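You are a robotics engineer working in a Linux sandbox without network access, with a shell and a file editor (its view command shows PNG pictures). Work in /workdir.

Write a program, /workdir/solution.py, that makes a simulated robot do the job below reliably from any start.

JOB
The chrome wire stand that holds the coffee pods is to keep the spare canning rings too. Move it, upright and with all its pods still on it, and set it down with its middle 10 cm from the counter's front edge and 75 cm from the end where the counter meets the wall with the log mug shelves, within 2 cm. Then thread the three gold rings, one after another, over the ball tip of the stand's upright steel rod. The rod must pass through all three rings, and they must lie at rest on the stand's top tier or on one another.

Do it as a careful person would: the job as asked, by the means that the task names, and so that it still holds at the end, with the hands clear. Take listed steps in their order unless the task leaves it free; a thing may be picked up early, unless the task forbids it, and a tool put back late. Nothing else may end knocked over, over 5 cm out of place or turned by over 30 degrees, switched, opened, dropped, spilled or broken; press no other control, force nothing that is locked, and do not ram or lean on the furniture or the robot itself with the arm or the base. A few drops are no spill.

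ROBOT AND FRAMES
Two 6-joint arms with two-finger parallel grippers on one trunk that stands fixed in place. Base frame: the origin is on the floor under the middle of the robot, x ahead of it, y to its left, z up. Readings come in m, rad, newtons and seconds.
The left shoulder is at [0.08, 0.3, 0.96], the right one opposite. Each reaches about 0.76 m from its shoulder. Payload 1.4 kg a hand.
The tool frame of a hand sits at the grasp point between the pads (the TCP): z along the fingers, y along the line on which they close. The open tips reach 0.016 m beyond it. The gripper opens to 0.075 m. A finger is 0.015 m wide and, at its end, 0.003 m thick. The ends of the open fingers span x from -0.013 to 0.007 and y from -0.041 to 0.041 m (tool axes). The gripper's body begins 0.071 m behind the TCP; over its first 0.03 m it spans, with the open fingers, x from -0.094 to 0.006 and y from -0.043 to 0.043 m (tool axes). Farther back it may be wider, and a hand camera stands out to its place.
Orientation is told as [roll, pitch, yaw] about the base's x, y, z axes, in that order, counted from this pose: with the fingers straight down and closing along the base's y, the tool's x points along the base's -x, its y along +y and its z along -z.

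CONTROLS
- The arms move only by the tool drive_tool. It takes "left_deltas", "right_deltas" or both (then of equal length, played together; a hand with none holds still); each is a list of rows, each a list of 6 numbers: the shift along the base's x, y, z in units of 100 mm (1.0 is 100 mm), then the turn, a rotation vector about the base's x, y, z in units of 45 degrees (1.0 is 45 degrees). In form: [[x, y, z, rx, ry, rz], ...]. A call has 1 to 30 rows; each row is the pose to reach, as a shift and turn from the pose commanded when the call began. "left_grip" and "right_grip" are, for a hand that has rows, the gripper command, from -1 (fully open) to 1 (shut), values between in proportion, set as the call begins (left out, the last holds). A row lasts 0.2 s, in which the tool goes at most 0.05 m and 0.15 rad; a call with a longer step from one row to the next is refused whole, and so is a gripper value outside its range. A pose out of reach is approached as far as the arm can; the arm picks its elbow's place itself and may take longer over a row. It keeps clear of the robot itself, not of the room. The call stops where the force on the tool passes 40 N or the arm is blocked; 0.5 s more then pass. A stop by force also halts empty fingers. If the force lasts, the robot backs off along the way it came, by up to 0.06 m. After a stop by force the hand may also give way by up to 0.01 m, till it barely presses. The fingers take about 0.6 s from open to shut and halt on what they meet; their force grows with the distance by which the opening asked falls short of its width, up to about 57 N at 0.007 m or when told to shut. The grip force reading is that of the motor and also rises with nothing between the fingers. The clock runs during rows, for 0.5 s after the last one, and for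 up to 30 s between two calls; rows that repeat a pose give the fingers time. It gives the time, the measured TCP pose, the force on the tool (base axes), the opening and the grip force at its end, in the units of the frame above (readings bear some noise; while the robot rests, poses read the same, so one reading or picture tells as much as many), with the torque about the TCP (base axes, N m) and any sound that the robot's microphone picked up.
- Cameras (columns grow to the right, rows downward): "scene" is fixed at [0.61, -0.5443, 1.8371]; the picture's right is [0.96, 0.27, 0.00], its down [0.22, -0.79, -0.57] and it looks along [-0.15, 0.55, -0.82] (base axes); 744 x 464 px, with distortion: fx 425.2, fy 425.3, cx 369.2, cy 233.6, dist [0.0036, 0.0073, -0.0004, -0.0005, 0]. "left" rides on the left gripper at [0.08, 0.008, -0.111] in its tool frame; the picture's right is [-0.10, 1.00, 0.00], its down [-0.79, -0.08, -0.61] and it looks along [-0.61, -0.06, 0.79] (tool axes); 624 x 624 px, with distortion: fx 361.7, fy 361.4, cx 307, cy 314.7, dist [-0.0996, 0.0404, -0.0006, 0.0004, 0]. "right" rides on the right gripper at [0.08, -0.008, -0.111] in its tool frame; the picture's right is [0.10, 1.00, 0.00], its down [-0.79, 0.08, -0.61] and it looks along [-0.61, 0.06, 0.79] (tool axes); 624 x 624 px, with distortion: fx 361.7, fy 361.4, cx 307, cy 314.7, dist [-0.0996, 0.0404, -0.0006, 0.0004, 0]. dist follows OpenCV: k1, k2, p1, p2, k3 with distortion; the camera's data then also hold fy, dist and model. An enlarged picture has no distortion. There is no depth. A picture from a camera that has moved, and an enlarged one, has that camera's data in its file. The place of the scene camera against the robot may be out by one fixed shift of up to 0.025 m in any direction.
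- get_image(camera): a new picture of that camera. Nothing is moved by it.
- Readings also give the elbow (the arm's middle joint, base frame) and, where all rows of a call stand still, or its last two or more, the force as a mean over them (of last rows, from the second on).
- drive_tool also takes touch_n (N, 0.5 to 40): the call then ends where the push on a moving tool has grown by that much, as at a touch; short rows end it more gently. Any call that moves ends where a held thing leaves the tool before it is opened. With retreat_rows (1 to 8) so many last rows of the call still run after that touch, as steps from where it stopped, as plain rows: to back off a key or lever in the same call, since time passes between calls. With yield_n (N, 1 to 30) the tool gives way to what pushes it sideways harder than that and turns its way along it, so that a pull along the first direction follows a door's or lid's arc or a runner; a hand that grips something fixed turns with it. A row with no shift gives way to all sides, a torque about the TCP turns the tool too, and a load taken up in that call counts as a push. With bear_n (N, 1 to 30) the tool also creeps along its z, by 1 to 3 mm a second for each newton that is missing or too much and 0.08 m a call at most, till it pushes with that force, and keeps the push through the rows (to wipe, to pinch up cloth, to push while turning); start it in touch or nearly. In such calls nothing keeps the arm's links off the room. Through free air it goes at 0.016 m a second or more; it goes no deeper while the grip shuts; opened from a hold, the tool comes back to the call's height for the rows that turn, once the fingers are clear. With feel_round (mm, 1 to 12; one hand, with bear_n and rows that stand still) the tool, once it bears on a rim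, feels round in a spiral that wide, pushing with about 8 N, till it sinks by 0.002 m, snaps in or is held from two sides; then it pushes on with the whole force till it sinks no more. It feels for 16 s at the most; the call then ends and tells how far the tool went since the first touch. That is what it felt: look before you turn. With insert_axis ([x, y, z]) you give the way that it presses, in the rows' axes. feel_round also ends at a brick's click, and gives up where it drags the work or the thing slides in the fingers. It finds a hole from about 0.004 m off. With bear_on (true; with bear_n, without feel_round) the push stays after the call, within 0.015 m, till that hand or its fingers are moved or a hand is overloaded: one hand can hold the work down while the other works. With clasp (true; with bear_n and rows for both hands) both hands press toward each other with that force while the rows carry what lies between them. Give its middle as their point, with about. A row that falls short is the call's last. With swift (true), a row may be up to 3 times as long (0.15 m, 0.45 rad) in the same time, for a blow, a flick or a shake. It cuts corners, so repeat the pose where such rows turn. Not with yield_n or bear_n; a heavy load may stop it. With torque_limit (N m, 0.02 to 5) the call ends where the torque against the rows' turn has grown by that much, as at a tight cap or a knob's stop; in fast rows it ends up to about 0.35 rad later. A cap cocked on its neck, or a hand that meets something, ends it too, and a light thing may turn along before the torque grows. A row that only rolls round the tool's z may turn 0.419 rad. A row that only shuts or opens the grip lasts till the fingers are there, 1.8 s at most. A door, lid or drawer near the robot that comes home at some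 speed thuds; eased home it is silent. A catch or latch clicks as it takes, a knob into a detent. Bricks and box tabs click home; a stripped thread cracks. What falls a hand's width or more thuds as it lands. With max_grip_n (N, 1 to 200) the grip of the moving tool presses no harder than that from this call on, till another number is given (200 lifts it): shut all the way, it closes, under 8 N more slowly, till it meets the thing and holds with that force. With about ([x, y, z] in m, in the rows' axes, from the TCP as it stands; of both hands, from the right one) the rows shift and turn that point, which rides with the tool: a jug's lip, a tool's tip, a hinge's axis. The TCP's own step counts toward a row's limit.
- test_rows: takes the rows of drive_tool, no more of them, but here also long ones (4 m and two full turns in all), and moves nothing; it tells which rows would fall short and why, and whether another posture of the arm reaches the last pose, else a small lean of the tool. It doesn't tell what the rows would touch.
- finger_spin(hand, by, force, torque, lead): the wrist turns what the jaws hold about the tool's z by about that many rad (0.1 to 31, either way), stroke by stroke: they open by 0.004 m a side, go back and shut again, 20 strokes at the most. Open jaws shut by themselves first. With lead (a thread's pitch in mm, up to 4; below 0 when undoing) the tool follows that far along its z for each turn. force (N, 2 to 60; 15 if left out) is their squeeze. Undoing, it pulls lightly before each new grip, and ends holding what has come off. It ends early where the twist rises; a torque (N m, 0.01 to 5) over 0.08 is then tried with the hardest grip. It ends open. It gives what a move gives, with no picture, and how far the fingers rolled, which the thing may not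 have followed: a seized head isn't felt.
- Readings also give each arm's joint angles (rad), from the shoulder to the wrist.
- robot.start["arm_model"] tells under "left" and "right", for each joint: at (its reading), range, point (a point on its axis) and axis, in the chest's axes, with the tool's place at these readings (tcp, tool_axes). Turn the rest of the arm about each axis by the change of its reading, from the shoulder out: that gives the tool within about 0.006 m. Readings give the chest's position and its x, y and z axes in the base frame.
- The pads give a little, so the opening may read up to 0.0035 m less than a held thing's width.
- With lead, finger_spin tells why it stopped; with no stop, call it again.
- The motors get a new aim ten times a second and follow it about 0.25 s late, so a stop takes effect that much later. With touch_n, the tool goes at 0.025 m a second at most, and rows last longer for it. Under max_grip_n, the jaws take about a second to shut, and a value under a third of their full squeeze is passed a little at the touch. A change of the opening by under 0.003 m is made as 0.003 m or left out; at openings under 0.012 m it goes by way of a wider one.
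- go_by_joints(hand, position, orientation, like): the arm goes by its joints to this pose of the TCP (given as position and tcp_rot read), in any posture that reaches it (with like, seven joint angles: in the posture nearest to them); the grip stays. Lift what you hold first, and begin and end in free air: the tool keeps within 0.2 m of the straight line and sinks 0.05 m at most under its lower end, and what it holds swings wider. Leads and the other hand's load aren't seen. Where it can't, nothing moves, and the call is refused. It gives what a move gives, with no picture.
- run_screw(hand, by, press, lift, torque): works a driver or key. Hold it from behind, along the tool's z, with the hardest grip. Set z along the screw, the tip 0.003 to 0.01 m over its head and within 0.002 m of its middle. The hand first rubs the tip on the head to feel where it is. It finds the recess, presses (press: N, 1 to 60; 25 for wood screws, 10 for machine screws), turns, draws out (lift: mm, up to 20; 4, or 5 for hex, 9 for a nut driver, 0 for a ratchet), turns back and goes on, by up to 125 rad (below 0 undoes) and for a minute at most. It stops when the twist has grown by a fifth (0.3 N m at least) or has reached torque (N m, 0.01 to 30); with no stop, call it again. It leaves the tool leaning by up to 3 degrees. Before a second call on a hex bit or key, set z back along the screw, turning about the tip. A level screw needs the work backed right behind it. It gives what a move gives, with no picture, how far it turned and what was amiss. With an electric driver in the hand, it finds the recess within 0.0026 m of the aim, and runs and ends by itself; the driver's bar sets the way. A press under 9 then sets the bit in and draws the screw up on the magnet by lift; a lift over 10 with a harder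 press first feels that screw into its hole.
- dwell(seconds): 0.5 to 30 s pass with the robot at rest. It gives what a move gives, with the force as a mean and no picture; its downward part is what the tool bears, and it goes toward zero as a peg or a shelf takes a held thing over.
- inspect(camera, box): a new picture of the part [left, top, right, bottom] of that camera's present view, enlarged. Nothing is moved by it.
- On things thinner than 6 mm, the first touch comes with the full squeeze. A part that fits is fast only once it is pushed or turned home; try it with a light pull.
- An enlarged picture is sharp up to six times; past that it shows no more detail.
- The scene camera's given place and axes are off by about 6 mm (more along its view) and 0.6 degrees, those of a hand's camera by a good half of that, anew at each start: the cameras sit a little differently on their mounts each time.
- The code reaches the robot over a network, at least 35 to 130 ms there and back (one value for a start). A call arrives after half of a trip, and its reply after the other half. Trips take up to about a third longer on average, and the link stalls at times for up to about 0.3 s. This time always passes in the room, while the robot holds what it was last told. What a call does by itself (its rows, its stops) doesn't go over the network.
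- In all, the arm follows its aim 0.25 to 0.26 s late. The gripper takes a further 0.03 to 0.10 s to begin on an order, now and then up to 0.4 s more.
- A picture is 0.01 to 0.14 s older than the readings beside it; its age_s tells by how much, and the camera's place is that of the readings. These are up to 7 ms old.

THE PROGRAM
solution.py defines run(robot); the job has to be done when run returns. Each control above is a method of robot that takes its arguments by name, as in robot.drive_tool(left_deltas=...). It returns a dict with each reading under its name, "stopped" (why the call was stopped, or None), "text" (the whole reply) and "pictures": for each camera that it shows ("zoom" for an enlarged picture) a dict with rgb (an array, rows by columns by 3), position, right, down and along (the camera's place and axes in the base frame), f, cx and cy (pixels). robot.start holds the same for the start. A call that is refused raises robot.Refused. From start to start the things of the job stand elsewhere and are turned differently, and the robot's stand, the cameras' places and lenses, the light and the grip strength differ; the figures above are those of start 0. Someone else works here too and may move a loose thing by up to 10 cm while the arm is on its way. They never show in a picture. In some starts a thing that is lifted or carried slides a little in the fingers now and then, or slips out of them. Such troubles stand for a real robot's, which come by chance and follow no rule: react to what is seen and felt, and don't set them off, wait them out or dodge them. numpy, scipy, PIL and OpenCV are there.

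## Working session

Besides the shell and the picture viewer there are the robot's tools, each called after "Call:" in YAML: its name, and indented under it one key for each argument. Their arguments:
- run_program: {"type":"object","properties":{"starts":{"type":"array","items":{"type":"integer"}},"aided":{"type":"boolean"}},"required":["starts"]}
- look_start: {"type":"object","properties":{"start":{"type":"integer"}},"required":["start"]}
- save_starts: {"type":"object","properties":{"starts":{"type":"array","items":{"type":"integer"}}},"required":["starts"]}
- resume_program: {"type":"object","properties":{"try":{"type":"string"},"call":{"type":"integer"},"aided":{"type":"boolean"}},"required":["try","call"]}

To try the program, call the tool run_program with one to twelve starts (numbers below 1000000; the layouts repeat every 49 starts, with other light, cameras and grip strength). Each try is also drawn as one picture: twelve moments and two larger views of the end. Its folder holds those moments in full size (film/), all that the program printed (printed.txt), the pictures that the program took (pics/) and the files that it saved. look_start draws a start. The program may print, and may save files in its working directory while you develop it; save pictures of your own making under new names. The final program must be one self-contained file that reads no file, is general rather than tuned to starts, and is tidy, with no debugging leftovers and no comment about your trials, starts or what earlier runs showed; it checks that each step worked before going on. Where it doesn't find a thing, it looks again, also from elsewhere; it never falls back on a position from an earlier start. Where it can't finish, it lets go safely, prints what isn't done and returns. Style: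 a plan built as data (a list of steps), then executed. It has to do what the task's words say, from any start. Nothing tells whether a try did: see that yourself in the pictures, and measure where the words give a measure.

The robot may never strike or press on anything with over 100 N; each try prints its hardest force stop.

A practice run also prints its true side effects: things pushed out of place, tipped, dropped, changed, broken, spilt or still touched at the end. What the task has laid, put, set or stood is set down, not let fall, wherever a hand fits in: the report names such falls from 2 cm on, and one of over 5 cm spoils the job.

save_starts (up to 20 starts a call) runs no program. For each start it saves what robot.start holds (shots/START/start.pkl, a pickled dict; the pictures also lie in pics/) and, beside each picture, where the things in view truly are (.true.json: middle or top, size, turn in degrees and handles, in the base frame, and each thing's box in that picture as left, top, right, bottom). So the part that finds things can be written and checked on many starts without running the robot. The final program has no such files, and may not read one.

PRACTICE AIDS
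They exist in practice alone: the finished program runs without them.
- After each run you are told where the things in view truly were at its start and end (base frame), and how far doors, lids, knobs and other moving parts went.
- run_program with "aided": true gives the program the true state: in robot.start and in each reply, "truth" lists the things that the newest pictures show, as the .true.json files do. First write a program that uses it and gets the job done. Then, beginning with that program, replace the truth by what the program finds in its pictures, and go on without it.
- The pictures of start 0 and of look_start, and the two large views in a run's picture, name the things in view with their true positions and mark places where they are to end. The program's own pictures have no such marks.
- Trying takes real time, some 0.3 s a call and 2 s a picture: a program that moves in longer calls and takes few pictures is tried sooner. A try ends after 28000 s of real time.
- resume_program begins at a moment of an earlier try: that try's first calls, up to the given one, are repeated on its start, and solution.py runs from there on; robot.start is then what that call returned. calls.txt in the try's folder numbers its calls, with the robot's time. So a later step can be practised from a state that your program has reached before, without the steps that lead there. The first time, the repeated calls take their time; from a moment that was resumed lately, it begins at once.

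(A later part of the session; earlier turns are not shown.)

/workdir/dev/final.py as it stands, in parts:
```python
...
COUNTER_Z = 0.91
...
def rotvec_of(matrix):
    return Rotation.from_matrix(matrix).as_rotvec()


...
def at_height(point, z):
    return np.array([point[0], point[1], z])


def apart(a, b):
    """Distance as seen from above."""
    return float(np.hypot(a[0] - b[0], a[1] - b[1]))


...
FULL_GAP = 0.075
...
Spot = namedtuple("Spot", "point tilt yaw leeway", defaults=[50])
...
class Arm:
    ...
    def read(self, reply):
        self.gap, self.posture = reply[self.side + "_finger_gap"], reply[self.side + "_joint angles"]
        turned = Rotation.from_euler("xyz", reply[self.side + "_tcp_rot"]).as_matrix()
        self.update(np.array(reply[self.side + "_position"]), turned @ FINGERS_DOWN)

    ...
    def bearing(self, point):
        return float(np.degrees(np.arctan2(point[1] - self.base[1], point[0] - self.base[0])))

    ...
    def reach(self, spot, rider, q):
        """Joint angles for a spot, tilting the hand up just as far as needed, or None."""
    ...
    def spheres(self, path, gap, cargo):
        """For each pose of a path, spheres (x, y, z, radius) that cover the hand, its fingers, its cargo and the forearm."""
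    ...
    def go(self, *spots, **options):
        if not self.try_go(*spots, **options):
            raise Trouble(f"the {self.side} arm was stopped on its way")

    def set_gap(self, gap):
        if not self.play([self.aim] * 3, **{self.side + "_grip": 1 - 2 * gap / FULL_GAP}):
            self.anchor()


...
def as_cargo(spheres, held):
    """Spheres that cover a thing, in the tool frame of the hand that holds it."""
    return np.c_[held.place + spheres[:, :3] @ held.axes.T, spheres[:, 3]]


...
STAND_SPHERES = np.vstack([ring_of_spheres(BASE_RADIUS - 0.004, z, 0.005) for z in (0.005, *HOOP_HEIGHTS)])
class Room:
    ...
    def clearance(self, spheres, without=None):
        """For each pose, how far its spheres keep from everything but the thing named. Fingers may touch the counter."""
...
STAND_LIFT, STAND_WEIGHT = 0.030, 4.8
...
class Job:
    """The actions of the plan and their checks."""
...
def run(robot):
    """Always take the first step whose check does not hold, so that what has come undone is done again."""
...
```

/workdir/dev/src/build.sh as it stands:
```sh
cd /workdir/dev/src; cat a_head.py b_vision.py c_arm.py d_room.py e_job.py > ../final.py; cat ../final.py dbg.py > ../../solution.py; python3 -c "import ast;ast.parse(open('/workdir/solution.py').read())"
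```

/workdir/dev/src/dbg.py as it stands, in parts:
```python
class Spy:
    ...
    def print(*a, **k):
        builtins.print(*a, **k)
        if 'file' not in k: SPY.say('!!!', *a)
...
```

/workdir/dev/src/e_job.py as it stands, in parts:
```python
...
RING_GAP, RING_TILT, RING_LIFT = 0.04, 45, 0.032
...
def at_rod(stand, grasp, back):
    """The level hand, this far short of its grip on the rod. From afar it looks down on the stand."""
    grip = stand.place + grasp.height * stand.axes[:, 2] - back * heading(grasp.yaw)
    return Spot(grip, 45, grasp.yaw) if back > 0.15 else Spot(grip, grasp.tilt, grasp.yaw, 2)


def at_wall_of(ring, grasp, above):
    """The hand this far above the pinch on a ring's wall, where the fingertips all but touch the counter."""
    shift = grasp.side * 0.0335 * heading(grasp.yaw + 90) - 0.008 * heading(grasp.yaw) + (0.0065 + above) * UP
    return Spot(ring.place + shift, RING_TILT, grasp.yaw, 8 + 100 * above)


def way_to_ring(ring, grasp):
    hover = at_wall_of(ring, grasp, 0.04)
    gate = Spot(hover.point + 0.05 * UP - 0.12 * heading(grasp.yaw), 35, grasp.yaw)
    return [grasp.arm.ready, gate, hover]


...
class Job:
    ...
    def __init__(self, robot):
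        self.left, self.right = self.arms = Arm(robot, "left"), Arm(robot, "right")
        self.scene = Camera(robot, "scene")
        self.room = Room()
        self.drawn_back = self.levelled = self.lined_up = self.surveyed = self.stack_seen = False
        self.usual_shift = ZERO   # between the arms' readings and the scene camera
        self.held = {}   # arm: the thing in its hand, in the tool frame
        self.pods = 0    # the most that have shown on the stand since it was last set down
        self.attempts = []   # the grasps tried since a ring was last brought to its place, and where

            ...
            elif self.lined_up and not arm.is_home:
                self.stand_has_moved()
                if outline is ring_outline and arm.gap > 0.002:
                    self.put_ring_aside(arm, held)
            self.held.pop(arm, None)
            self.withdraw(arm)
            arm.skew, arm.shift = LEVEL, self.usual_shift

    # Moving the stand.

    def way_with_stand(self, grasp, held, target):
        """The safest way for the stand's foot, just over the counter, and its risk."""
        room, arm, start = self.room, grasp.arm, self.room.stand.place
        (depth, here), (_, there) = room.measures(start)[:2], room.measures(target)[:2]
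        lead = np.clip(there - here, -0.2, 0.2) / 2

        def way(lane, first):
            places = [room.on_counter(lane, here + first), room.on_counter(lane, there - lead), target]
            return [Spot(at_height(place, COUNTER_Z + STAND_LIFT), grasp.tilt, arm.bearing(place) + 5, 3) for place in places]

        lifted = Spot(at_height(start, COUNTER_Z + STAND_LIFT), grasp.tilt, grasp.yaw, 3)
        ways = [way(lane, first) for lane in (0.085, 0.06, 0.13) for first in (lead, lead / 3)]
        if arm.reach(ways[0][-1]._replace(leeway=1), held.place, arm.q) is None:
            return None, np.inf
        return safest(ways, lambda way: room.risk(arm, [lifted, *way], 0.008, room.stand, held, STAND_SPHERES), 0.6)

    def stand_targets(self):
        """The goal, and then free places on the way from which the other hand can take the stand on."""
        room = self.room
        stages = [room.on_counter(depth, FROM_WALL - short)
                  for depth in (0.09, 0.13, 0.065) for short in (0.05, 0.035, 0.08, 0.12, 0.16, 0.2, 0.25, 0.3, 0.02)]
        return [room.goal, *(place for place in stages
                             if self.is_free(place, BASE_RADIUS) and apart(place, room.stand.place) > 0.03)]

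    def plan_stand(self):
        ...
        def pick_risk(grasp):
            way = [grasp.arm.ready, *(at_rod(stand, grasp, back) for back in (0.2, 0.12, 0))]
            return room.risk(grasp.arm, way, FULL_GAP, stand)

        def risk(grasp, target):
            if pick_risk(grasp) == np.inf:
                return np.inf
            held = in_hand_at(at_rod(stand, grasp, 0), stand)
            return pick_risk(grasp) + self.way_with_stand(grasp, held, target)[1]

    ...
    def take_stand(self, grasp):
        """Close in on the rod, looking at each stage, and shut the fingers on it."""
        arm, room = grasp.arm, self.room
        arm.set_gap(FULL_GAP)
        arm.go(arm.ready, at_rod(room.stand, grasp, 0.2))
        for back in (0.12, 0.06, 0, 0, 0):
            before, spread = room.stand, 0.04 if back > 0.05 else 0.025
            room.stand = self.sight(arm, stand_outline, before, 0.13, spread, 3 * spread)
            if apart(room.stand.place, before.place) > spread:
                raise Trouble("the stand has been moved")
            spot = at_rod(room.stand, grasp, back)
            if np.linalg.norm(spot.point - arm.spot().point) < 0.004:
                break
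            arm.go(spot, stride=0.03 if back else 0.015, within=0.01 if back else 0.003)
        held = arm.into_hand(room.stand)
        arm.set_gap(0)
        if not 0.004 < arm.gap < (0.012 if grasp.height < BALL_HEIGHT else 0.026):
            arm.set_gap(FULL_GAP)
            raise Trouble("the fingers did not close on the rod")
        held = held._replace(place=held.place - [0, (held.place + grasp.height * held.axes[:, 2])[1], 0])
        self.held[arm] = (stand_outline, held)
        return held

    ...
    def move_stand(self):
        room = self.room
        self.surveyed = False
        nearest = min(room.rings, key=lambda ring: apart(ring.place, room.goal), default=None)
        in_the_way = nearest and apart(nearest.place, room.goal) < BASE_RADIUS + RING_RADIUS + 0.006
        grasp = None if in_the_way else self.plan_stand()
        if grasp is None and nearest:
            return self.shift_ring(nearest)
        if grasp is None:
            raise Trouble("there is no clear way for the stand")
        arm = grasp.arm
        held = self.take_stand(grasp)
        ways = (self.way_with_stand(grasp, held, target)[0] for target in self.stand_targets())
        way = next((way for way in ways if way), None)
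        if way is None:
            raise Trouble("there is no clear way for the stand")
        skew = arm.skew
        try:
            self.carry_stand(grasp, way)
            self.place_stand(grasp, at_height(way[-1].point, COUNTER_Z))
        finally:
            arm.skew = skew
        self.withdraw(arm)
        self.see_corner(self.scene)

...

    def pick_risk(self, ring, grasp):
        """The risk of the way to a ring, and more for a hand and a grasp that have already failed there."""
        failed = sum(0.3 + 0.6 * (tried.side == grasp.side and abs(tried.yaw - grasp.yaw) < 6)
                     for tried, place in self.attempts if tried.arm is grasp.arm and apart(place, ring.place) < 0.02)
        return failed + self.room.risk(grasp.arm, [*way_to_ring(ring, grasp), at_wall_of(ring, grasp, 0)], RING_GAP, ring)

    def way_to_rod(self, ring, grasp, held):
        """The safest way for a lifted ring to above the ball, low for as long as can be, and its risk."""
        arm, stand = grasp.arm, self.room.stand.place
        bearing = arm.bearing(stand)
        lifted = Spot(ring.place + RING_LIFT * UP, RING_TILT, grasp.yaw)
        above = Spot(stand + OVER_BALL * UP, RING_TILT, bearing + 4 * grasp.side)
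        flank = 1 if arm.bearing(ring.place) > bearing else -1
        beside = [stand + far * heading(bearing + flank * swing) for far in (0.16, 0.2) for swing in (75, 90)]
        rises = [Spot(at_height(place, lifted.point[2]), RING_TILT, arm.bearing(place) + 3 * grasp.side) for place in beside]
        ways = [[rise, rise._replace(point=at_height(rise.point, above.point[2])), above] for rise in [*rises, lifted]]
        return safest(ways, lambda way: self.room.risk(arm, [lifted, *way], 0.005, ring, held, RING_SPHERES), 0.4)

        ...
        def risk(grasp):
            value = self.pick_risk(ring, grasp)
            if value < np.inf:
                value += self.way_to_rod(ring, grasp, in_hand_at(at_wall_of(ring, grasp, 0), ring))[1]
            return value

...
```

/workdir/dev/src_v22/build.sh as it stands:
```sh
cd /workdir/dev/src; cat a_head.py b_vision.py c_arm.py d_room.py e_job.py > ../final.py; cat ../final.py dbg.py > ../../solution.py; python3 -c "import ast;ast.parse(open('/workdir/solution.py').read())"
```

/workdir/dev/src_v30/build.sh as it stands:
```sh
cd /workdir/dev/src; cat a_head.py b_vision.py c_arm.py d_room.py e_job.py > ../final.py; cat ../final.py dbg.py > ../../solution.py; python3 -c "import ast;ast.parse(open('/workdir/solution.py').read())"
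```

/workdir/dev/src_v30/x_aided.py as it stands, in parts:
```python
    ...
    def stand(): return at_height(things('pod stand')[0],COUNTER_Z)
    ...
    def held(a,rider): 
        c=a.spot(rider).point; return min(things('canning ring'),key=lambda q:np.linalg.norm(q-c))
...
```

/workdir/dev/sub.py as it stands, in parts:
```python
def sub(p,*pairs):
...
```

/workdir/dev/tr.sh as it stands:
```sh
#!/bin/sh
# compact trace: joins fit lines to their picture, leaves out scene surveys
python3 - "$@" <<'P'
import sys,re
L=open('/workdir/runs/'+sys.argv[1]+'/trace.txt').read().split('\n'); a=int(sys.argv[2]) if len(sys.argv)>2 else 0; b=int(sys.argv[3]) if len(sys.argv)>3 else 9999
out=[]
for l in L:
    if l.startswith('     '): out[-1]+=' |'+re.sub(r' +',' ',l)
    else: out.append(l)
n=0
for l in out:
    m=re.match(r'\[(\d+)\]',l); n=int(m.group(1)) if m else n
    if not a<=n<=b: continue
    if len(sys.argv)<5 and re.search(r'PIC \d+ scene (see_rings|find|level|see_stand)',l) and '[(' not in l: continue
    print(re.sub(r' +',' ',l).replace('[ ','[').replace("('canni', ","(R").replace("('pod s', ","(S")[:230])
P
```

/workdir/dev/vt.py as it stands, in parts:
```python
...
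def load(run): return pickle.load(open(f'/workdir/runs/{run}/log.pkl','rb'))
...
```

Call:
run_program:
  starts: [8,13,18,23,24,25,30,32,34]
  aided: true

```text
start 8: the program ran to its end; ended at 232 s after 194 calls; force stops 0; side effects: none; picture: runs/033_start8/film.png
truly, at the start (base frame, m): pod stand middle [0.653, 0.326, 1.035], turned 8.0 degrees; canning ring middle [0.488, 0.113, 0.917], turned 9.0 degrees; canning ring middle [0.566, -0.05, 0.917], turned -146.0 degrees; canning ring middle [0.568, -0.355, 0.917], turned -59.0 degrees; coffee pod middle [0.617, 0.353, 0.94], turned 8.0 degrees; coffee pod middle [0.626, 0.29, 0.94], turned 8.0 degrees; coffee pod middle [0.68, 0.362, 0.94], turned 8.0 degrees; coffee pod middle [0.689, 0.299, 0.94], turned 8.0 degrees; coffee cabinet right drawer middle [0.667, -0.274, 0.742], slid to 0.0 (shut 0.0, open 0.384); coffee cabinet left drawer middle [0.667, 0.242, 0.742], slid to 0.0 (shut 0.0, open 0.384); back door lever middle [0.298, 0.631, 0.98], turned to -0.0 degrees (shut 0.0, open 45.0); creamer canister middle [0.715, 0.03, 1.035], turned -25.0 degrees
truly, at the end (base frame, m): pod stand middle [0.548, -0.201, 1.035], turned -45.0 degrees; canning ring middle [0.547, -0.203, 1.116], turned -14.0 degrees; canning ring middle [0.546, -0.203, 1.086], turned -158.0 degrees; canning ring middle [0.547, -0.202, 1.101], turned -39.0 degrees; coffee pod middle [0.503, -0.201, 0.94], turned -45.0 degrees; coffee pod middle [0.548, -0.246, 0.94], turned -45.0 degrees; coffee pod middle [0.547, -0.156, 0.94], turned -45.0 degrees; back door lever middle [0.298, 0.631, 0.98], turned to -0.0 degrees (shut 0.0, open 45.0); coffee pod middle [0.593, -0.2, 0.94], turned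 -45.0 degrees; red door curtain middle [0.005, 0.472, 1.195], turned to 0.0 degrees (shut 0.0, open 80.0); back door middle [-0.015, 0.631, 0.861], turned to 0.0 degrees (shut 0.0, open 100.0); coffee cabinet right drawer middle [0.667, -0.274, 0.742], slid to 0.0 (shut 0.0, open 0.384)
truly, parts that move: coffee cabinet right drawer slides from 0 (shut) to 384 (open) mm: 0 at the start, 0 to 0 on the way, 0 at the end; coffee cabinet left drawer slides from 0 (shut) to 384 (open) mm: 0 at the start, 0 to 0 on the way, 0 at the end; back door lever turns from 0 (shut) to 45 (open) degrees: -0 at the start, -0 to -0 on the way, -0 at the end; red door curtain turns from 0 (shut) to 80 (open) degrees: 0 at the start, 0 to 0 on the way, 0 at the end; back door turns from 0 (shut) to 100 (open) degrees: 0 at the start, 0 to 0 on the way, 0 at the end; coffee maker lid turns from 0 (shut) to 75 (open) degrees: 54.9 at the start, 54.9 to 54.9 on the way, 54.9 at the end; pod coffee maker small cup button slides from 0 (shut) to 3 (open) mm: -0 at the start, -0 to -0 on the way, -0 at the end; pendant light switch turns from -25 (shut) to 25 (open) degrees: 25 at the start, 25 to 25 on the way, 25 at the end
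Done: the stand is at its new place with the three rings on its rod.

start 13: the program ran to its end; ended at 222 s after 194 calls; force stops 0; side effects: none; picture: runs/033_start13/film.png
truly, at the start (base frame, m): pod stand middle [0.65, 0.38, 1.035], turned 0.0 degrees; canning ring middle [0.5, 0.111, 0.917], turned -174.0 degrees; canning ring middle [0.528, -0.069, 0.917], turned 170.0 degrees; canning ring middle [0.628, -0.342, 0.917], turned 25.0 degrees; coffee pod middle [0.619, 0.348, 0.94], turned 0.0 degrees; coffee pod middle [0.618, 0.411, 0.94], turned 0.0 degrees; coffee pod middle [0.682, 0.349, 0.94], turned 0.0 degrees; coffee cabinet right drawer middle [0.667, -0.274, 0.742], slid to 0.0 (shut 0.0, open 0.384); coffee pod middle [0.681, 0.412, 0.94], turned 0.0 degrees; coffee cabinet left drawer middle [0.667, 0.242, 0.742], slid to 0.0 (shut 0.0, open 0.384); back door lever middle [0.298, 0.631, 0.98], turned to -0.0 degrees (shut 0.0, open 45.0); creamer canister middle [0.715, 0.03, 1.035], turned -25.0 degrees
truly, at the end (base frame, m): pod stand middle [0.546, -0.2, 1.035], turned -62.0 degrees; canning ring middle [0.547, -0.2, 1.116], turned 159.0 degrees; canning ring middle [0.548, -0.202, 1.086], turned 161.0 degrees; canning ring middle [0.547, -0.2, 1.101], turned 42.0 degrees; coffee pod middle [0.504, -0.188, 0.94], turned -62.0 degrees; coffee pod middle [0.534, -0.243, 0.94], turned -62.0 degrees; coffee pod middle [0.559, -0.157, 0.94], turned -62.0 degrees; back door lever middle [0.298, 0.631, 0.98], turned to -0.0 degrees (shut 0.0, open 45.0); coffee pod middle [0.591, -0.213, 0.94], turned -62.0 degrees; red door curtain middle [0.005, 0.472, 1.195], turned to 0.0 degrees (shut 0.0, open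 80.0); back door middle [-0.015, 0.631, 0.861], turned to 0.0 degrees (shut 0.0, open 100.0)
truly, parts that move: coffee cabinet right drawer slides from 0 (shut) to 384 (open) mm: 0 at the start, 0 to 0 on the way, 0 at the end; coffee cabinet left drawer slides from 0 (shut) to 384 (open) mm: 0 at the start, 0 to 0 on the way, 0 at the end; back door lever turns from 0 (shut) to 45 (open) degrees: -0 at the start, -0 to -0 on the way, -0 at the end; red door curtain turns from 0 (shut) to 80 (open) degrees: 0 at the start, 0 to 0 on the way, 0 at the end; back door turns from 0 (shut) to 100 (open) degrees: 0 at the start, 0 to 0 on the way, 0 at the end; coffee maker lid turns from 0 (shut) to 75 (open) degrees: 54.9 at the start, 54.9 to 54.9 on the way, 54.9 at the end; pendant light switch turns from -25 (shut) to 25 (open) degrees: 25 at the start, 25 to 25 on the way, 25 at the end; ceiling light switch turns from -25 (shut) to 25 (open) degrees: -25 at the start, -25 to -25 on the way, -25 at the end
Done: the stand is at its new place with the three rings on its rod.

start 18: the program ran to its end; ended at 239 s after 200 calls; force stops 0; side effects: none; picture: runs/033_start18/film.png
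truly, at the start (base frame, m): pod stand middle [0.581, 0.379, 1.035], turned -91.0 degrees; canning ring middle [0.511, 0.118, 0.917], turned -33.0 degrees; canning ring middle [0.534, -0.004, 0.917], turned -54.0 degrees; canning ring middle [0.544, -0.327, 0.917], turned -74.0 degrees; coffee pod middle [0.549, 0.347, 0.94], turned -91.0 degrees; coffee pod middle [0.549, 0.411, 0.94], turned -91.0 degrees; coffee cabinet right drawer middle [0.667, -0.224, 0.742], slid to 0.0 (shut 0.0, open 0.384); coffee pod middle [0.613, 0.347, 0.94], turned -91.0 degrees; coffee pod middle [0.613, 0.411, 0.94], turned -91.0 degrees; coffee cabinet left drawer middle [0.667, 0.292, 0.742], slid to 0.0 (shut 0.0, open 0.384); back door lever middle [0.298, 0.681, 0.98], turned to -0.0 degrees (shut 0.0, open 45.0)
truly, at the end (base frame, m): pod stand middle [0.546, -0.149, 1.035], turned -150.0 degrees; canning ring middle [0.546, -0.151, 1.116], turned -60.0 degrees; canning ring middle [0.547, -0.149, 1.086], turned -77.0 degrees; canning ring middle [0.545, -0.15, 1.101], turned -50.0 degrees; coffee pod middle [0.503, -0.137, 0.94], turned -150.0 degrees; coffee pod middle [0.535, -0.192, 0.94], turned -150.0 degrees; coffee pod middle [0.558, -0.105, 0.94], turned -150.0 degrees; coffee pod middle [0.59, -0.16, 0.94], turned -150.0 degrees; back door lever middle [0.298, 0.681, 0.98], turned to -0.0 degrees (shut 0.0, open 45.0); red door curtain middle [0.005, 0.522, 1.195], turned to 0.0 degrees (shut 0.0, open 80.0); coffee cabinet left drawer middle [0.667, 0.292, 0.742], slid to 0.0 (shut 0.0, open 0.384)
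truly, parts that move: coffee cabinet right drawer slides from 0 (shut) to 384 (open) mm: 0 at the start, 0 to 0 on the way, 0 at the end; coffee cabinet left drawer slides from 0 (shut) to 384 (open) mm: 0 at the start, 0 to 0 on the way, 0 at the end; back door lever turns from 0 (shut) to 45 (open) degrees: -0 at the start, -0 to -0 on the way, -0 at the end; red door curtain turns from 0 (shut) to 80 (open) degrees: 0 at the start, 0 to 0 on the way, 0 at the end; coffee maker lid turns from 0 (shut) to 75 (open) degrees: 54.9 at the start, 54.9 to 54.9 on the way, 54.9 at the end; pendant light switch turns from -25 (shut) to 25 (open) degrees: 25 at the start, 25 to 25 on the way, 25 at the end; ceiling light switch turns from -25 (shut) to 25 (open) degrees: -25 at the start, -25 to -25 on the way, -25 at the end; pod coffee maker small cup button slides from 0 (shut) to 3 (open) mm: -0 at the start, -0 to -0 on the way, -0 at the end
Done: the stand is at its new place with the three rings on its rod.

start 23: the program ran to its end; ended at 247 s after 223 calls; force stops 0; side effects: none; picture: runs/033_start23/film.png
truly, at the start (base frame, m): pod stand middle [0.657, 0.326, 1.035], turned 2.0 degrees; canning ring middle [0.53, 0.089, 0.917], turned -63.0 degrees; canning ring middle [0.512, -0.074, 0.917], turned -178.0 degrees; canning ring middle [0.567, -0.48, 0.917], turned 176.0 degrees; coffee pod middle [0.627, 0.292, 0.94], turned 2.0 degrees; coffee pod middle [0.623, 0.356, 0.94], turned 2.0 degrees; coffee pod middle [0.691, 0.296, 0.94], turned 2.0 degrees; coffee pod middle [0.687, 0.36, 0.94], turned 2.0 degrees; coffee cabinet right drawer middle [0.667, -0.274, 0.742], slid to 0.0 (shut 0.0, open 0.384); coffee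 cabinet left drawer middle [0.667, 0.242, 0.742], slid to 0.0 (shut 0.0, open 0.384); creamer canister middle [0.715, 0.03, 1.035], turned -25.0 degrees
truly, at the end (base frame, m): pod stand middle [0.547, -0.2, 1.035], turned -58.0 degrees; canning ring middle [0.55, -0.201, 1.116], turned -85.0 degrees; canning ring middle [0.548, -0.2, 1.086], turned 171.0 degrees; canning ring middle [0.549, -0.2, 1.101], turned -157.0 degrees; coffee pod middle [0.503, -0.191, 0.94], turned -58.0 degrees; coffee pod middle [0.537, -0.243, 0.94], turned -58.0 degrees; coffee pod middle [0.556, -0.156, 0.94], turned -58.0 degrees; coffee pod middle [0.591, -0.209, 0.94], turned -58.0 degrees; red door curtain middle [0.005, 0.472, 1.195], turned to 0.0 degrees (shut 0.0, open 80.0); back door middle [-0.015, 0.631, 0.861], turned to 0.0 degrees (shut 0.0, open 100.0); coffee cabinet right drawer middle [0.667, -0.274, 0.742], slid to 0.0 (shut 0.0, open 0.384)
truly, parts that move: coffee cabinet right drawer slides from 0 (shut) to 384 (open) mm: 0 at the start, 0 to 0 on the way, 0 at the end; coffee cabinet left drawer slides from 0 (shut) to 384 (open) mm: 0 at the start, 0 to 0 on the way, 0 at the end; red door curtain turns from 0 (shut) to 80 (open) degrees: 0 at the start, 0 to 0 on the way, 0 at the end; back door turns from 0 (shut) to 100 (open) degrees: 0 at the start, 0 to 0 on the way, 0 at the end; coffee maker lid turns from 0 (shut) to 75 (open) degrees: 54.9 at the start, 54.9 to 54.9 on the way, 54.9 at the end; pod coffee maker large cup button slides from 0 (shut) to 3 (open) mm: -0 at the start, -0 to -0 on the way, -0 at the end; pendant light switch turns from -25 (shut) to 25 (open) degrees: 25 at the start, 25 to 25 on the way, 25 at the end; ceiling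 light switch turns from -25 (shut) to 25 (open) degrees: -25 at the start, -25 to -25 on the way, -25 at the end
set the stand down at its new place: there is no clear way for the stand
Done: the stand is at its new place with the three rings on its rod.

start 24: the program ran to its end; ended at 236 s after 196 calls; force stops 0; side effects: none; picture: runs/033_start24/film.png
truly, at the start (base frame, m): pod stand middle [0.557, 0.285, 1.035], turned 87.0 degrees; canning ring middle [0.513, 0.074, 0.917], turned 1.0 degrees; canning ring middle [0.503, -0.034, 0.917], turned 71.0 degrees; canning ring middle [0.633, -0.352, 0.917], turned 156.0 degrees; coffee pod middle [0.527, 0.318, 0.94], turned 87.0 degrees; coffee pod middle [0.524, 0.255, 0.94], turned 87.0 degrees; coffee pod middle [0.59, 0.315, 0.94], turned 87.0 degrees; coffee pod middle [0.587, 0.252, 0.94], turned 87.0 degrees; coffee cabinet right drawer middle [0.667, -0.274, 0.742], slid to 0.0 (shut 0.0, open 0.384); coffee cabinet left drawer middle [0.667, 0.242, 0.742], slid to 0.0 (shut 0.0, open 0.384)
truly, at the end (base frame, m): pod stand middle [0.55, -0.202, 1.035], turned 26.0 degrees; canning ring middle [0.548, -0.201, 1.116], turned -30.0 degrees; canning ring middle [0.549, -0.199, 1.101], turned 48.0 degrees; canning ring middle [0.551, -0.2, 1.086], turned 170.0 degrees; coffee pod middle [0.508, -0.188, 0.94], turned 26.0 degrees; coffee pod middle [0.536, -0.244, 0.94], turned 26.0 degrees; coffee pod middle [0.564, -0.159, 0.94], turned 26.0 degrees; coffee pod middle [0.592, -0.215, 0.94], turned 26.0 degrees; red door curtain middle [0.005, 0.472, 1.195], turned to 0.0 degrees (shut 0.0, open 80.0); back door middle [-0.015, 0.631, 0.861], turned to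 0.0 degrees (shut 0.0, open 100.0); coffee cabinet left drawer middle [0.667, 0.242, 0.742], slid to 0.0 (shut 0.0, open 0.384)
truly, parts that move: coffee cabinet right drawer slides from 0 (shut) to 384 (open) mm: 0 at the start, 0 to 0 on the way, 0 at the end; coffee cabinet left drawer slides from 0 (shut) to 384 (open) mm: 0 at the start, 0 to 0 on the way, 0 at the end; red door curtain turns from 0 (shut) to 80 (open) degrees: 0 at the start, 0 to 0 on the way, 0 at the end; back door turns from 0 (shut) to 100 (open) degrees: 0 at the start, 0 to 0 on the way, 0 at the end; coffee maker lid turns from 0 (shut) to 75 (open) degrees: 54.9 at the start, 54.9 to 54.9 on the way, 54.9 at the end; pendant light switch turns from -25 (shut) to 25 (open) degrees: 25 at the start, 25 to 25 on the way, 25 at the end; ceiling light switch turns from -25 (shut) to 25 (open) degrees: -25 at the start, -25 to -25 on the way, -25 at the end; pod coffee maker small cup button slides from 0 (shut) to 3 (open) mm: -0 at the start, -0 to -0 on the way, -0 at the end
Done: the stand is at its new place with the three rings on its rod.

start 25: the program ran to its end; ended at 211 s after 188 calls; force stops 0; side effects: none; picture: runs/033_start25/film.png
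truly, at the start (base frame, m): pod stand middle [0.584, 0.267, 1.035], turned -172.0 degrees; canning ring middle [0.495, 0.077, 0.917], turned -174.0 degrees; canning ring middle [0.546, -0.028, 0.917], turned -154.0 degrees; canning ring middle [0.548, -0.429, 0.917], turned 82.0 degrees; coffee pod middle [0.548, 0.294, 0.94], turned -172.0 degrees; coffee pod middle [0.557, 0.231, 0.94], turned -172.0 degrees; coffee cabinet right drawer middle [0.667, -0.274, 0.742], slid to 0.0 (shut 0.0, open 0.384); coffee pod middle [0.611, 0.303, 0.94], turned -172.0 degrees; coffee pod middle [0.62, 0.24, 0.94], turned -172.0 degrees; back door lever middle [0.298, 0.631, 0.98], turned to -0.0 degrees (shut 0.0, open 45.0); coffee cabinet left drawer middle [0.667, 0.242, 0.742], slid to 0.0 (shut 0.0, open 0.384)
truly, at the end (base frame, m): pod stand middle [0.547, -0.199, 1.035], turned 141.0 degrees; canning ring middle [0.548, -0.202, 1.116], turned 153.0 degrees; canning ring middle [0.547, -0.201, 1.086], turned -175.0 degrees; canning ring middle [0.547, -0.201, 1.101], turned 111.0 degrees; coffee pod middle [0.502, -0.204, 0.94], turned 141.0 degrees; coffee pod middle [0.552, -0.244, 0.94], turned 141.0 degrees; coffee pod middle [0.542, -0.155, 0.94], turned 141.0 degrees; back door lever middle [0.298, 0.631, 0.98], turned to -0.0 degrees (shut 0.0, open 45.0); coffee pod middle [0.592, -0.194, 0.94], turned 141.0 degrees; red door curtain middle [0.005, 0.472, 1.195], turned to 0.0 degrees (shut 0.0, open 80.0); back door middle [-0.015, 0.631, 0.861], turned to 0.0 degrees (shut 0.0, open 100.0); coffee cabinet right drawer middle [0.667, -0.274, 0.742], slid to 0.0 (shut 0.0, open 0.384)
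truly, parts that move: coffee cabinet right drawer slides from 0 (shut) to 384 (open) mm: 0 at the start, 0 to 0 on the way, 0 at the end; back door lever turns from 0 (shut) to 45 (open) degrees: -0 at the start, -0 to -0 on the way, -0 at the end; coffee cabinet left drawer slides from 0 (shut) to 384 (open) mm: 0 at the start, 0 to 0 on the way, 0 at the end; red door curtain turns from 0 (shut) to 80 (open) degrees: 0 at the start, 0 to 0 on the way, 0 at the end; back door turns from 0 (shut) to 100 (open) degrees: 0 at the start, 0 to 0 on the way, 0 at the end; coffee maker lid turns from 0 (shut) to 75 (open) degrees: 54.9 at the start, 54.9 to 54.9 on the way, 54.9 at the end; pendant light switch turns from -25 (shut) to 25 (open) degrees: 25 at the start, 25 to 25 on the way, 25 at the end; ceiling light switch turns from -25 (shut) to 25 (open) degrees: -25 at the start, -25 to -25 on the way, -25 at the end
Done: the stand is at its new place with the three rings on its rod.

start 30: the program ran to its end; ended at 257 s after 223 calls; force stops 0; side effects: none; picture: runs/033_start30/film.png
truly, at the start (base frame, m): pod stand middle [0.659, 0.398, 1.035], turned -178.0 degrees; canning ring middle [0.582, 0.186, 0.917], turned -102.0 degrees; canning ring middle [0.607, 0.006, 0.917], turned 0.0 degrees; canning ring middle [0.652, -0.376, 0.917], turned -85.0 degrees; coffee pod middle [0.629, 0.365, 0.94], turned -178.0 degrees; coffee pod middle [0.626, 0.428, 0.94], turned -178.0 degrees; coffee cabinet right drawer middle [0.667, -0.274, 0.742], slid to 0.0 (shut 0.0, open 0.384); coffee pod middle [0.692, 0.368, 0.94], turned -178.0 degrees; coffee cabinet left drawer middle [0.667, 0.242, 0.742], slid to 0.0 (shut 0.0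, open 0.384); coffee pod middle [0.689, 0.431, 0.94], turned -178.0 degrees; creamer canister middle [0.715, 0.03, 1.035], turned -25.0 degrees
truly, at the end (base frame, m): pod stand middle [0.55, -0.198, 1.035], turned 119.0 degrees; canning ring middle [0.553, -0.199, 1.116], turned -142.0 degrees; canning ring middle [0.553, -0.199, 1.101], turned -14.0 degrees; canning ring middle [0.55, -0.197, 1.086], turned -63.0 degrees; coffee pod middle [0.507, -0.187, 0.94], turned 119.0 degrees; coffee pod middle [0.539, -0.242, 0.94], turned 118.0 degrees; coffee pod middle [0.561, -0.156, 0.94], turned 118.0 degrees; coffee pod middle [0.595, -0.21, 0.94], turned 119.0 degrees; red door curtain middle [0.005, 0.472, 1.195], turned to 0.0 degrees (shut 0.0, open 80.0); back door middle [-0.015, 0.631, 0.861], turned to 0.0 degrees (shut 0.0, open 100.0)
truly, parts that move: coffee cabinet right drawer slides from 0 (shut) to 384 (open) mm: 0 at the start, 0 to 0 on the way, 0 at the end; coffee cabinet left drawer slides from 0 (shut) to 384 (open) mm: 0 at the start, 0 to 0 on the way, 0 at the end; red door curtain turns from 0 (shut) to 80 (open) degrees: 0 at the start, 0 to 0 on the way, 0 at the end; back door turns from 0 (shut) to 100 (open) degrees: 0 at the start, 0 to 0 on the way, 0 at the end; coffee maker lid turns from 0 (shut) to 75 (open) degrees: 54.9 at the start, 54.9 to 54.9 on the way, 54.9 at the end; ceiling light switch turns from -25 (shut) to 25 (open) degrees: -25 at the start, -25 to -25 on the way, -25 at the end; pod coffee maker small cup button slides from 0 (shut) to 3 (open) mm: -0 at the start, -0 to -0 on the way, -0 at the end; pendant light switch turns from -25 (shut) to 25 (open) degrees: 25 at the start, 25 to 25 on the way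, 25 at the end
Done: the stand is at its new place with the three rings on its rod.

start 32: the program ran to its end; ended at 236 s after 197 calls; force stops 0; side effects: none; picture: runs/033_start32/film.png
truly, at the start (base frame, m): pod stand middle [0.604, 0.342, 1.035], turned -85.0 degrees; canning ring middle [0.542, 0.117, 0.917], turned 38.0 degrees; canning ring middle [0.501, -0.064, 0.917], turned 167.0 degrees; canning ring middle [0.661, -0.358, 0.917], turned -91.0 degrees; coffee pod middle [0.575, 0.307, 0.94], turned -85.0 degrees; coffee pod middle [0.569, 0.371, 0.94], turned -85.0 degrees; coffee cabinet right drawer middle [0.667, -0.274, 0.742], slid to 0.0 (shut 0.0, open 0.384); coffee pod middle [0.639, 0.313, 0.94], turned -85.0 degrees; coffee pod middle [0.633, 0.377, 0.94], turned -85.0 degrees; coffee cabinet left drawer middle [0.667, 0.242, 0.742], slid to 0.0 (shut 0.0, open 0.384)
truly, at the end (base frame, m): pod stand middle [0.544, -0.202, 1.035], turned -148.0 degrees; canning ring middle [0.555, -0.201, 1.116], turned 7.0 degrees; canning ring middle [0.55, -0.203, 1.086], turned 150.0 degrees; canning ring middle [0.554, -0.2, 1.101], turned -73.0 degrees; coffee pod middle [0.501, -0.192, 0.94], turned -148.0 degrees; coffee pod middle [0.535, -0.246, 0.94], turned -148.0 degrees; coffee pod middle [0.554, -0.158, 0.94], turned -148.0 degrees; coffee pod middle [0.588, -0.211, 0.94], turned -148.0 degrees; red door curtain middle [0.005, 0.472, 1.195], turned to 0.0 degrees (shut 0.0, open 80.0); back door middle [-0.015, 0.631, 0.861], turned to 0.0 degrees (shut 0.0, open 100.0)
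truly, parts that move: coffee cabinet right drawer slides from 0 (shut) to 384 (open) mm: 0 at the start, 0 to 0 on the way, 0 at the end; coffee cabinet left drawer slides from 0 (shut) to 384 (open) mm: 0 at the start, 0 to 0 on the way, 0 at the end; red door curtain turns from 0 (shut) to 80 (open) degrees: 0 at the start, 0 to 0 on the way, 0 at the end; back door turns from 0 (shut) to 100 (open) degrees: 0 at the start, 0 to 0 on the way, 0 at the end; back door lever turns from 0 (shut) to 45 (open) degrees: -0 at the start, -0 to -0 on the way, -0 at the end; coffee maker lid turns from 0 (shut) to 75 (open) degrees: 54.9 at the start, 54.9 to 54.9 on the way, 54.9 at the end; pendant light switch turns from -25 (shut) to 25 (open) degrees: 25 at the start, 25 to 25 on the way, 25 at the end; ceiling light switch turns from -25 (shut) to 25 (open) degrees: -25 at the start, -25 to -25 on the way, -25 at the end
Done: the stand is at its new place with the three rings on its rod.

start 34: the program ran to its end; ended at 223 s after 193 calls; force stops 0; side effects: none; picture: runs/033_start34/film.png
truly, at the start (base frame, m): pod stand middle [0.635, 0.339, 1.035], turned 89.0 degrees; canning ring middle [0.585, 0.113, 0.917], turned 70.0 degrees; canning ring middle [0.492, -0.024, 0.917], turned -38.0 degrees; canning ring middle [0.6, -0.482, 0.917], turned 15.0 degrees; coffee pod middle [0.603, 0.307, 0.94], turned 89.0 degrees; coffee pod middle [0.603, 0.371, 0.94], turned 89.0 degrees; coffee pod middle [0.667, 0.307, 0.94], turned 89.0 degrees; coffee pod middle [0.667, 0.371, 0.94], turned 89.0 degrees; coffee cabinet right drawer middle [0.667, -0.274, 0.742], slid to 0.0 (shut 0.0, open 0.384); coffee cabinet left drawer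 middle [0.667, 0.242, 0.742], slid to 0.0 (shut 0.0, open 0.384); back door lever middle [0.298, 0.631, 0.98], turned to -0.0 degrees (shut 0.0, open 45.0); creamer canister middle [0.715, 0.03, 1.035], turned -25.0 degrees
truly, at the end (base frame, m): pod stand middle [0.548, -0.203, 1.035], turned 24.0 degrees; canning ring middle [0.558, -0.201, 1.116], turned 49.0 degrees; canning ring middle [0.55, -0.204, 1.086], turned -51.0 degrees; canning ring middle [0.552, -0.202, 1.101], turned 31.0 degrees; coffee pod middle [0.505, -0.187, 0.94], turned 24.0 degrees; coffee pod middle [0.532, -0.245, 0.94], turned 24.0 degrees; coffee pod middle [0.564, -0.161, 0.94], turned 24.0 degrees; back door lever middle [0.298, 0.631, 0.98], turned to -0.0 degrees (shut 0.0, open 45.0); coffee pod middle [0.589, -0.218, 0.94], turned 25.0 degrees; red door curtain middle [0.005, 0.472, 1.195], turned to 0.0 degrees (shut 0.0, open 80.0); back door middle [-0.015, 0.631, 0.861], turned to 0.0 degrees (shut 0.0, open 100.0); coffee cabinet right drawer middle [0.667, -0.274, 0.742], slid to 0.0 (shut 0.0, open 0.384)
truly, parts that move: coffee cabinet right drawer slides from 0 (shut) to 384 (open) mm: 0 at the start, 0 to 0 on the way, 0 at the end; coffee cabinet left drawer slides from 0 (shut) to 384 (open) mm: 0 at the start, 0 to 0 on the way, 0 at the end; back door lever turns from 0 (shut) to 45 (open) degrees: -0 at the start, -0 to -0 on the way, -0 at the end; red door curtain turns from 0 (shut) to 80 (open) degrees: 0 at the start, 0 to 0 on the way, 0 at the end; back door turns from 0 (shut) to 100 (open) degrees: 0 at the start, 0 to 0 on the way, 0 at the end; coffee maker lid turns from 0 (shut) to 75 (open) degrees: 54.9 at the start, 54.9 to 54.9 on the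 way, 54.9 at the end; pendant light switch turns from -25 (shut) to 25 (open) degrees: 25 at the start, 25 to 25 on the way, 25 at the end; ceiling light switch turns from -25 (shut) to 25 (open) degrees: -25 at the start, -25 to -25 on the way, -25 at the end
Done: the stand is at its new place with the three rings on its rod.
```

```bash
cd /workdir; cp -r dev/src dev/src_v33; dev/tr.sh 033_start23 24 66 | cut -c1-170
```

```text
[24] t=20.4 take_stand l n=3 [260 301 934] t17 y1 g75.0 F[0 0 -1] m0/0 
[25] t=23.4 take_stand l n=12 [468 284 1114] t47 y13 g75.0 F[-4 2 -3] m3/0 
[26] PIC 17 left sight<take_stand | stand 0.64 [661 336 912] d[0 1 2] lean[-0. -0.3] err[4 10 2]
[27] t=26.3 take_stand l n=9 [545 302 1113] t87 y11 g75.0 F[-1 -1 2] m5/1 
[28] PIC 18 left sight<take_stand | stand 0.52 [659 334 919] d[-2 -1 9] lean[0.9 0.9] err[4 10 9]
[29] t=28.1 take_stand l n=4 [603 316 1125] t86 y11 g75.0 F[-5 0 -2] m3/1 
[30] PIC 19 left sight<take_stand | stand 0.64 [660 335 907] d[-1 -2 -3] lean[-1.6 -0. ] err[0 9 -3]
[31] t=30.2 take_stand l n=5 [655 328 1124] t88 y11 g75.0 F[-5 -1 -2] m4/1 
[32] PIC 20 left sight<take_stand | stand 0.64 [654 333 912] d[0 -2 2] lean[0.4 0.2] err[-2 8 2]
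[33] t=32.3 take_stand l n=3 [655 328 1125] t88 y11 g6.9 F[-4 0 0] m4/0 
!!! set the stand down at its new place: there is no clear way for the stand
[34] t=33.3 lower_stand l n=2 [655 328 1126] t88 y11 g6.9 F[-1 -1 0] m8/1 
[35] t=35.0 lower_stand l n=6 [655 328 1124] t88 y11 g6.9 F[-2 0 3] m12/1 
[36] t=36.6 release_stand l n=3 [657 329 1120] t88 y11 g74.7 F[0 0 2] m8/1 
[37] t=41.8 withdraw l n=23 [260 300 946] t17 y2 g74.7 F[0 0 2] m3/0 
[44] t=45.6 take_stand l n=3 [260 300 946] t17 y2 g74.7 F[0 -1 0] m0/0 
[45] t=48.4 take_stand l n=11 [466 284 1112] t45 y13 g74.7 F[-3 2 -3] m5/0 
[46] PIC 26 left sight<take_stand | stand 0.64 [670 329 919] d[9 -6 9] lean[-2.8 1.9] err[7 7 8]
[47] t=51.5 take_stand l n=10 [544 302 1112] t92 y11 g74.7 F[0 0 2] m5/1 
[48] PIC 27 left sight<take_stand | stand 0.54 [656 332 920] d[-5 -3 10] lean[1.1 1.3] err[1 9 10]
[49] t=53.3 take_stand l n=4 [601 317 1127] t91 y11 g74.7 F[-5 -1 -1] m4/1 
[50] PIC 28 left sight<take_stand | stand 0.65 [660 335 907] d[0 -1 -3] lean[-1.6 -0.1] err[-1 9 -3]
[51] t=55.3 take_stand l n=5 [654 328 1124] t93 y11 g74.7 F[-5 -1 -1] m3/0 
[52] PIC 29 left sight<take_stand | stand 0.61 [656 334 911] d[2 0 1] lean[-0.4 -0.2] err[-2 8 1]
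[53] t=57.5 take_stand l n=3 [655 328 1124] t93 y11 g6.9 F[-5 -1 0] m3/0 
[54] j carry_stand [655 327 1126] t92 g6.9 m29
[55] j carry_stand [655 327 1128] t92 g6.9 m51
[56] j carry_stand [655 327 1131] t91 g6.9 m71
[57] j carry_stand [656 327 1147] t92 g6.9 m78
[58] PIC 30 scene see_held_stand<carry_stand [(S[0.658, 0.326, 1.054], 0)] | stand 0.53 [658 332 932] d[5 -3 -1] lean[0.6 0.1] err[1 6 3]
[59] j carry_stand [656 326 1149] t92 g6.9 m77
[60] j carry_stand [636 309 1155] t93 g6.9 m66
[61] j carry_stand [618 292 1152] t93 g6.9 m69
[62] j carry_stand [599 275 1154] t93 g6.9 m66
[63] j carry_stand [580 259 1156] t93 g6.9 m64
[64] j carry_stand [561 244 1158] t94 g6.9 m62
[65] j carry_stand [542 226 1159] t94 g6.9 m57
[66] PIC 31 scene see_held_stand<carry_stand [(S[0.546, 0.228, 1.067], 1)] | stand 0.59 [551 232 946] d[2 2 2] lean[-1. 0.6] err[2 5 4]
```

```bash
cd /workdir/dev; cat > replay.py <<'E'
import pickle,cv2,numpy as np,sys
exec(open('/workdir/dev/final.py').read())
np.set_printoptions(precision=4,suppress=True,linewidth=200)
class End(Exception): pass
class Fake:
    class Refused(Exception): pass
    def __init__(s,run,last):
        s.log=pickle.load(open(f'/workdir/runs/{run}/log.pkl','rb')); s.i=0; s.last=last; e=s.log[0]
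        s.start=dict(e['state'],pictures={c:dict(p,rgb=np.zeros((464,744,3) if c=='scene' else (624,624,3))) for c,p in e['pics'].items()})
    def inspect(s,camera,box):
        s.i+=1
        if s.i>s.last: raise End
        e=s.log[s.i]; assert e['cam']==camera,(s.i,camera); p=dict(e['pic']); p['rgb']=cv2.imdecode(p['rgb'],1)[:,:,::-1]; return dict(pictures=dict(zoom=p))
    def drive_tool(s,**k):
        r=dict(s.log[min(s.i+1,s.last)]['state'],stopped=None,text='')
        for h in ('left','right'):
            if k.get(h+'_grip')==1: r[h+'_finger_gap']=.0069
        return r
    go_by_joints=drive_tool
E
cat > r1.py <<'E'
exec(open('replay.py').read())
w=Job.way_with_stand
def spy(job,grasp,held,target):
    r=w(job,grasp,held,target)
    if job.held:
        arm=grasp.arm; room=job.room
        print(grasp[1:],held.place,held.axes[:,2],arm.shift,np.degrees(rotvec_of(arm.skew)),target,r[1])
        lifted = Spot(at_height(room.stand.place, COUNTER_Z + STAND_LIFT), grasp.tilt, grasp.yaw, 3)
        for x,y in ((.657,.33),(.6,.3),(.54,.25),(.54,.1),(.54,0),(.54,-.1),(.547,-.2)):
            p=np.array([x,y,.94]); q=arm.reach(Spot(p,grasp.tilt,arm.bearing(p)+5,3),held.place,arm.q)
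            print(x,y,q, None if q is None else room.clearance(arm.spheres([q],.008,as_cargo(STAND_SPHERES,held)),room.stand))
        print(arm.limits,[r.place for r in room.rings]); raise End
    return r
Job.way_with_stand=spy
try: run(Fake('033_start23',20))
except End: pass
E
python3 r1.py
```

```text
(85, 12.708216872583426, 0.197) [0.1982 0.0001 0.0151] [-0.9974 -0.0007 -0.0722] [-0.0001  0.0068 -0.0166] [-1.8445  2.1563  2.9084] [ 0.5554 -0.1916  0.91  ] inf
0.657 0.33 [-0.0235  0.3483  1.4516 -0.1802  1.6424  0.0563] [0.0363]
0.6 0.3 [ 0.0302  0.1251  1.7295 -0.2348  1.6448  0.0564] [0.0657]
0.54 0.25 [ 0.1385 -0.09    1.9485 -0.2388  1.6479  0.0565] [0.0484]
0.54 0.1 [ 0.4249  0.0585  1.8025 -0.2413  1.6455  0.0564] [0.028]
0.54 0 [ 0.5848  0.238   1.5952 -0.2135  1.6435  0.0563] [0.0144]
0.54 -0.1 [ 0.7171  0.4812  1.2628 -0.1242  1.6414  0.0562] [0.0159]
0.547 -0.2 [0.8179 0.9026 0.5655 0.1407 1.6399 0.055 ] [0.0299]
[[-2.5331 -1.4859  0.55   -1.4859  0.0849 -2.0095]
 [ 2.9694  2.0095  3.0043  1.4859  3.0567  2.0095]] [array([ 0.5742, -0.4756,  0.9175]), array([ 0.5167, -0.068 ,  0.9175]), array([0.534 , 0.0954, 0.9175])]
```

```bash
cd /workdir/dev; python3 - <<'E'
from sub import sub
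sub('e_job.py',
("def way_with_stand(self, grasp, held, target):\n        \"\"\"The safest way for the stand's foot, just over the counter, and its risk.\"\"\"",
 "def way_with_stand(self, grasp, held, target, lean=1):\n        \"\"\"The safest way for the stand's foot, just over the counter, and its risk. It may lean so far to get there.\"\"\""),
("grasp.tilt, arm.bearing(place) + 5, 3) for place in places]","grasp.tilt, arm.bearing(place) + 5, lean + 2)\n                    for place in places]"),
("COUNTER_Z + STAND_LIFT), grasp.tilt, grasp.yaw, 3)","COUNTER_Z + STAND_LIFT), grasp.tilt, grasp.yaw, lean + 2)"),
("_replace(leeway=1), held.place","_replace(leeway=lean), held.place"),
("ways = (self.way_with_stand(grasp, held, target)[0] for target in self.stand_targets())",
 "ways = (self.way_with_stand(grasp, held, target, lean)[0] for lean in (1, 5) for target in self.stand_targets())"),
("            return room.risk(grasp.arm, way, FULL_GAP, stand)","            return self.failures(grasp, stand) + room.risk(grasp.arm, way, FULL_GAP, stand)"),
("""        arm, room = grasp.arm, self.room
        arm.set_gap(FULL_GAP)
        arm.go(arm.ready, at_rod(room.stand""","""        arm, room = grasp.arm, self.room
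        self.attempts.append((grasp, room.stand.place))
        arm.set_gap(FULL_GAP)
        arm.go(arm.ready, at_rod(room.stand"""),
("""            arm.skew = skew
""","""            arm.skew = skew
        self.attempts.clear()
"""),
(("    def pick_risk(self, ring, grasp):","    def way_to_rod("),
'''    def pick_risk(self, ring, grasp):
        way = [*way_to_ring(ring, grasp), at_wall_of(ring, grasp, 0)]
        return self.failures(grasp, ring) + self.room.risk(grasp.arm, way, RING_GAP, ring)

'''),
("""    # Moving the stand.
""",'''    def failures(self, grasp, thing):
        """Added risk for a hand, and more for a grasp, that has already failed on a thing where it is now."""
        return sum(0.3 + 0.6 * (tried[:2] == grasp[:2] and abs(tried.yaw - grasp.yaw) < 6)
                   for tried, place in self.attempts if tried.arm is grasp.arm and apart(place, thing.place) < 0.02)

    # Moving the stand.
'''),
("the grasps tried since a ring was last brought to its place, and where","the grasps tried since a thing was last brought to its place, and where"),
)
E
sh build.sh; cd ..; n=$(grep -n '!!! thread' runs/032_start8/trace.txt | cut -d: -f1); sed -n "$((n-4)),$((n+2))p" runs/032_start8/trace.txt | cut -c1-200; echo; grep -h 'take_ring.*\[(' runs/03[123]*/trace.txt | grep -v see_held | cut -c1-150 | head -20;  grep -c 'PIC.*see_held_ring' runs/033*/trace.txt | head -3
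```

```text
[147] t=199.9 take_ring r n=3 [ 261 -299  938] t18 y-0 g39.9 F[1 1 1] m0/0  
[148] t=203.7 take_ring r n=16 [ 557 -376  975] t48 y-8 g39.9 F[-1  0  0] m6/0  
[149] PIC 62 right sight<take_ring [('canni', [0.524, -0.323, 0.917], 0)]
     ring_ 0.81 [ 510 -332  917] d[-46  23  -1] lean[-0.   0.7] err[-14  -9   0]
!!! thread ring 2: the ring has been moved
[150] PIC 63 scene stand_has_moved<let_go 
[151] t=208.3 withdraw r n=17 [ 260 -299  940] t18 y0 g39.9 F[-1 -2  2] m5/1  

[153] PIC 64 right sight<take_ring [('canni', [0.635, 0.029, 0.917], 0)]
[202] PIC 95 right sight<take_ring [('canni', [0.589, 0.034, 0.917], 0)]
[149] PIC 62 right sight<take_ring [('canni', [0.524, -0.323, 0.917], 0)]
runs/033_start13/trace.txt:13
runs/033_start18/trace.txt:13
runs/033_start23/trace.txt:15
```

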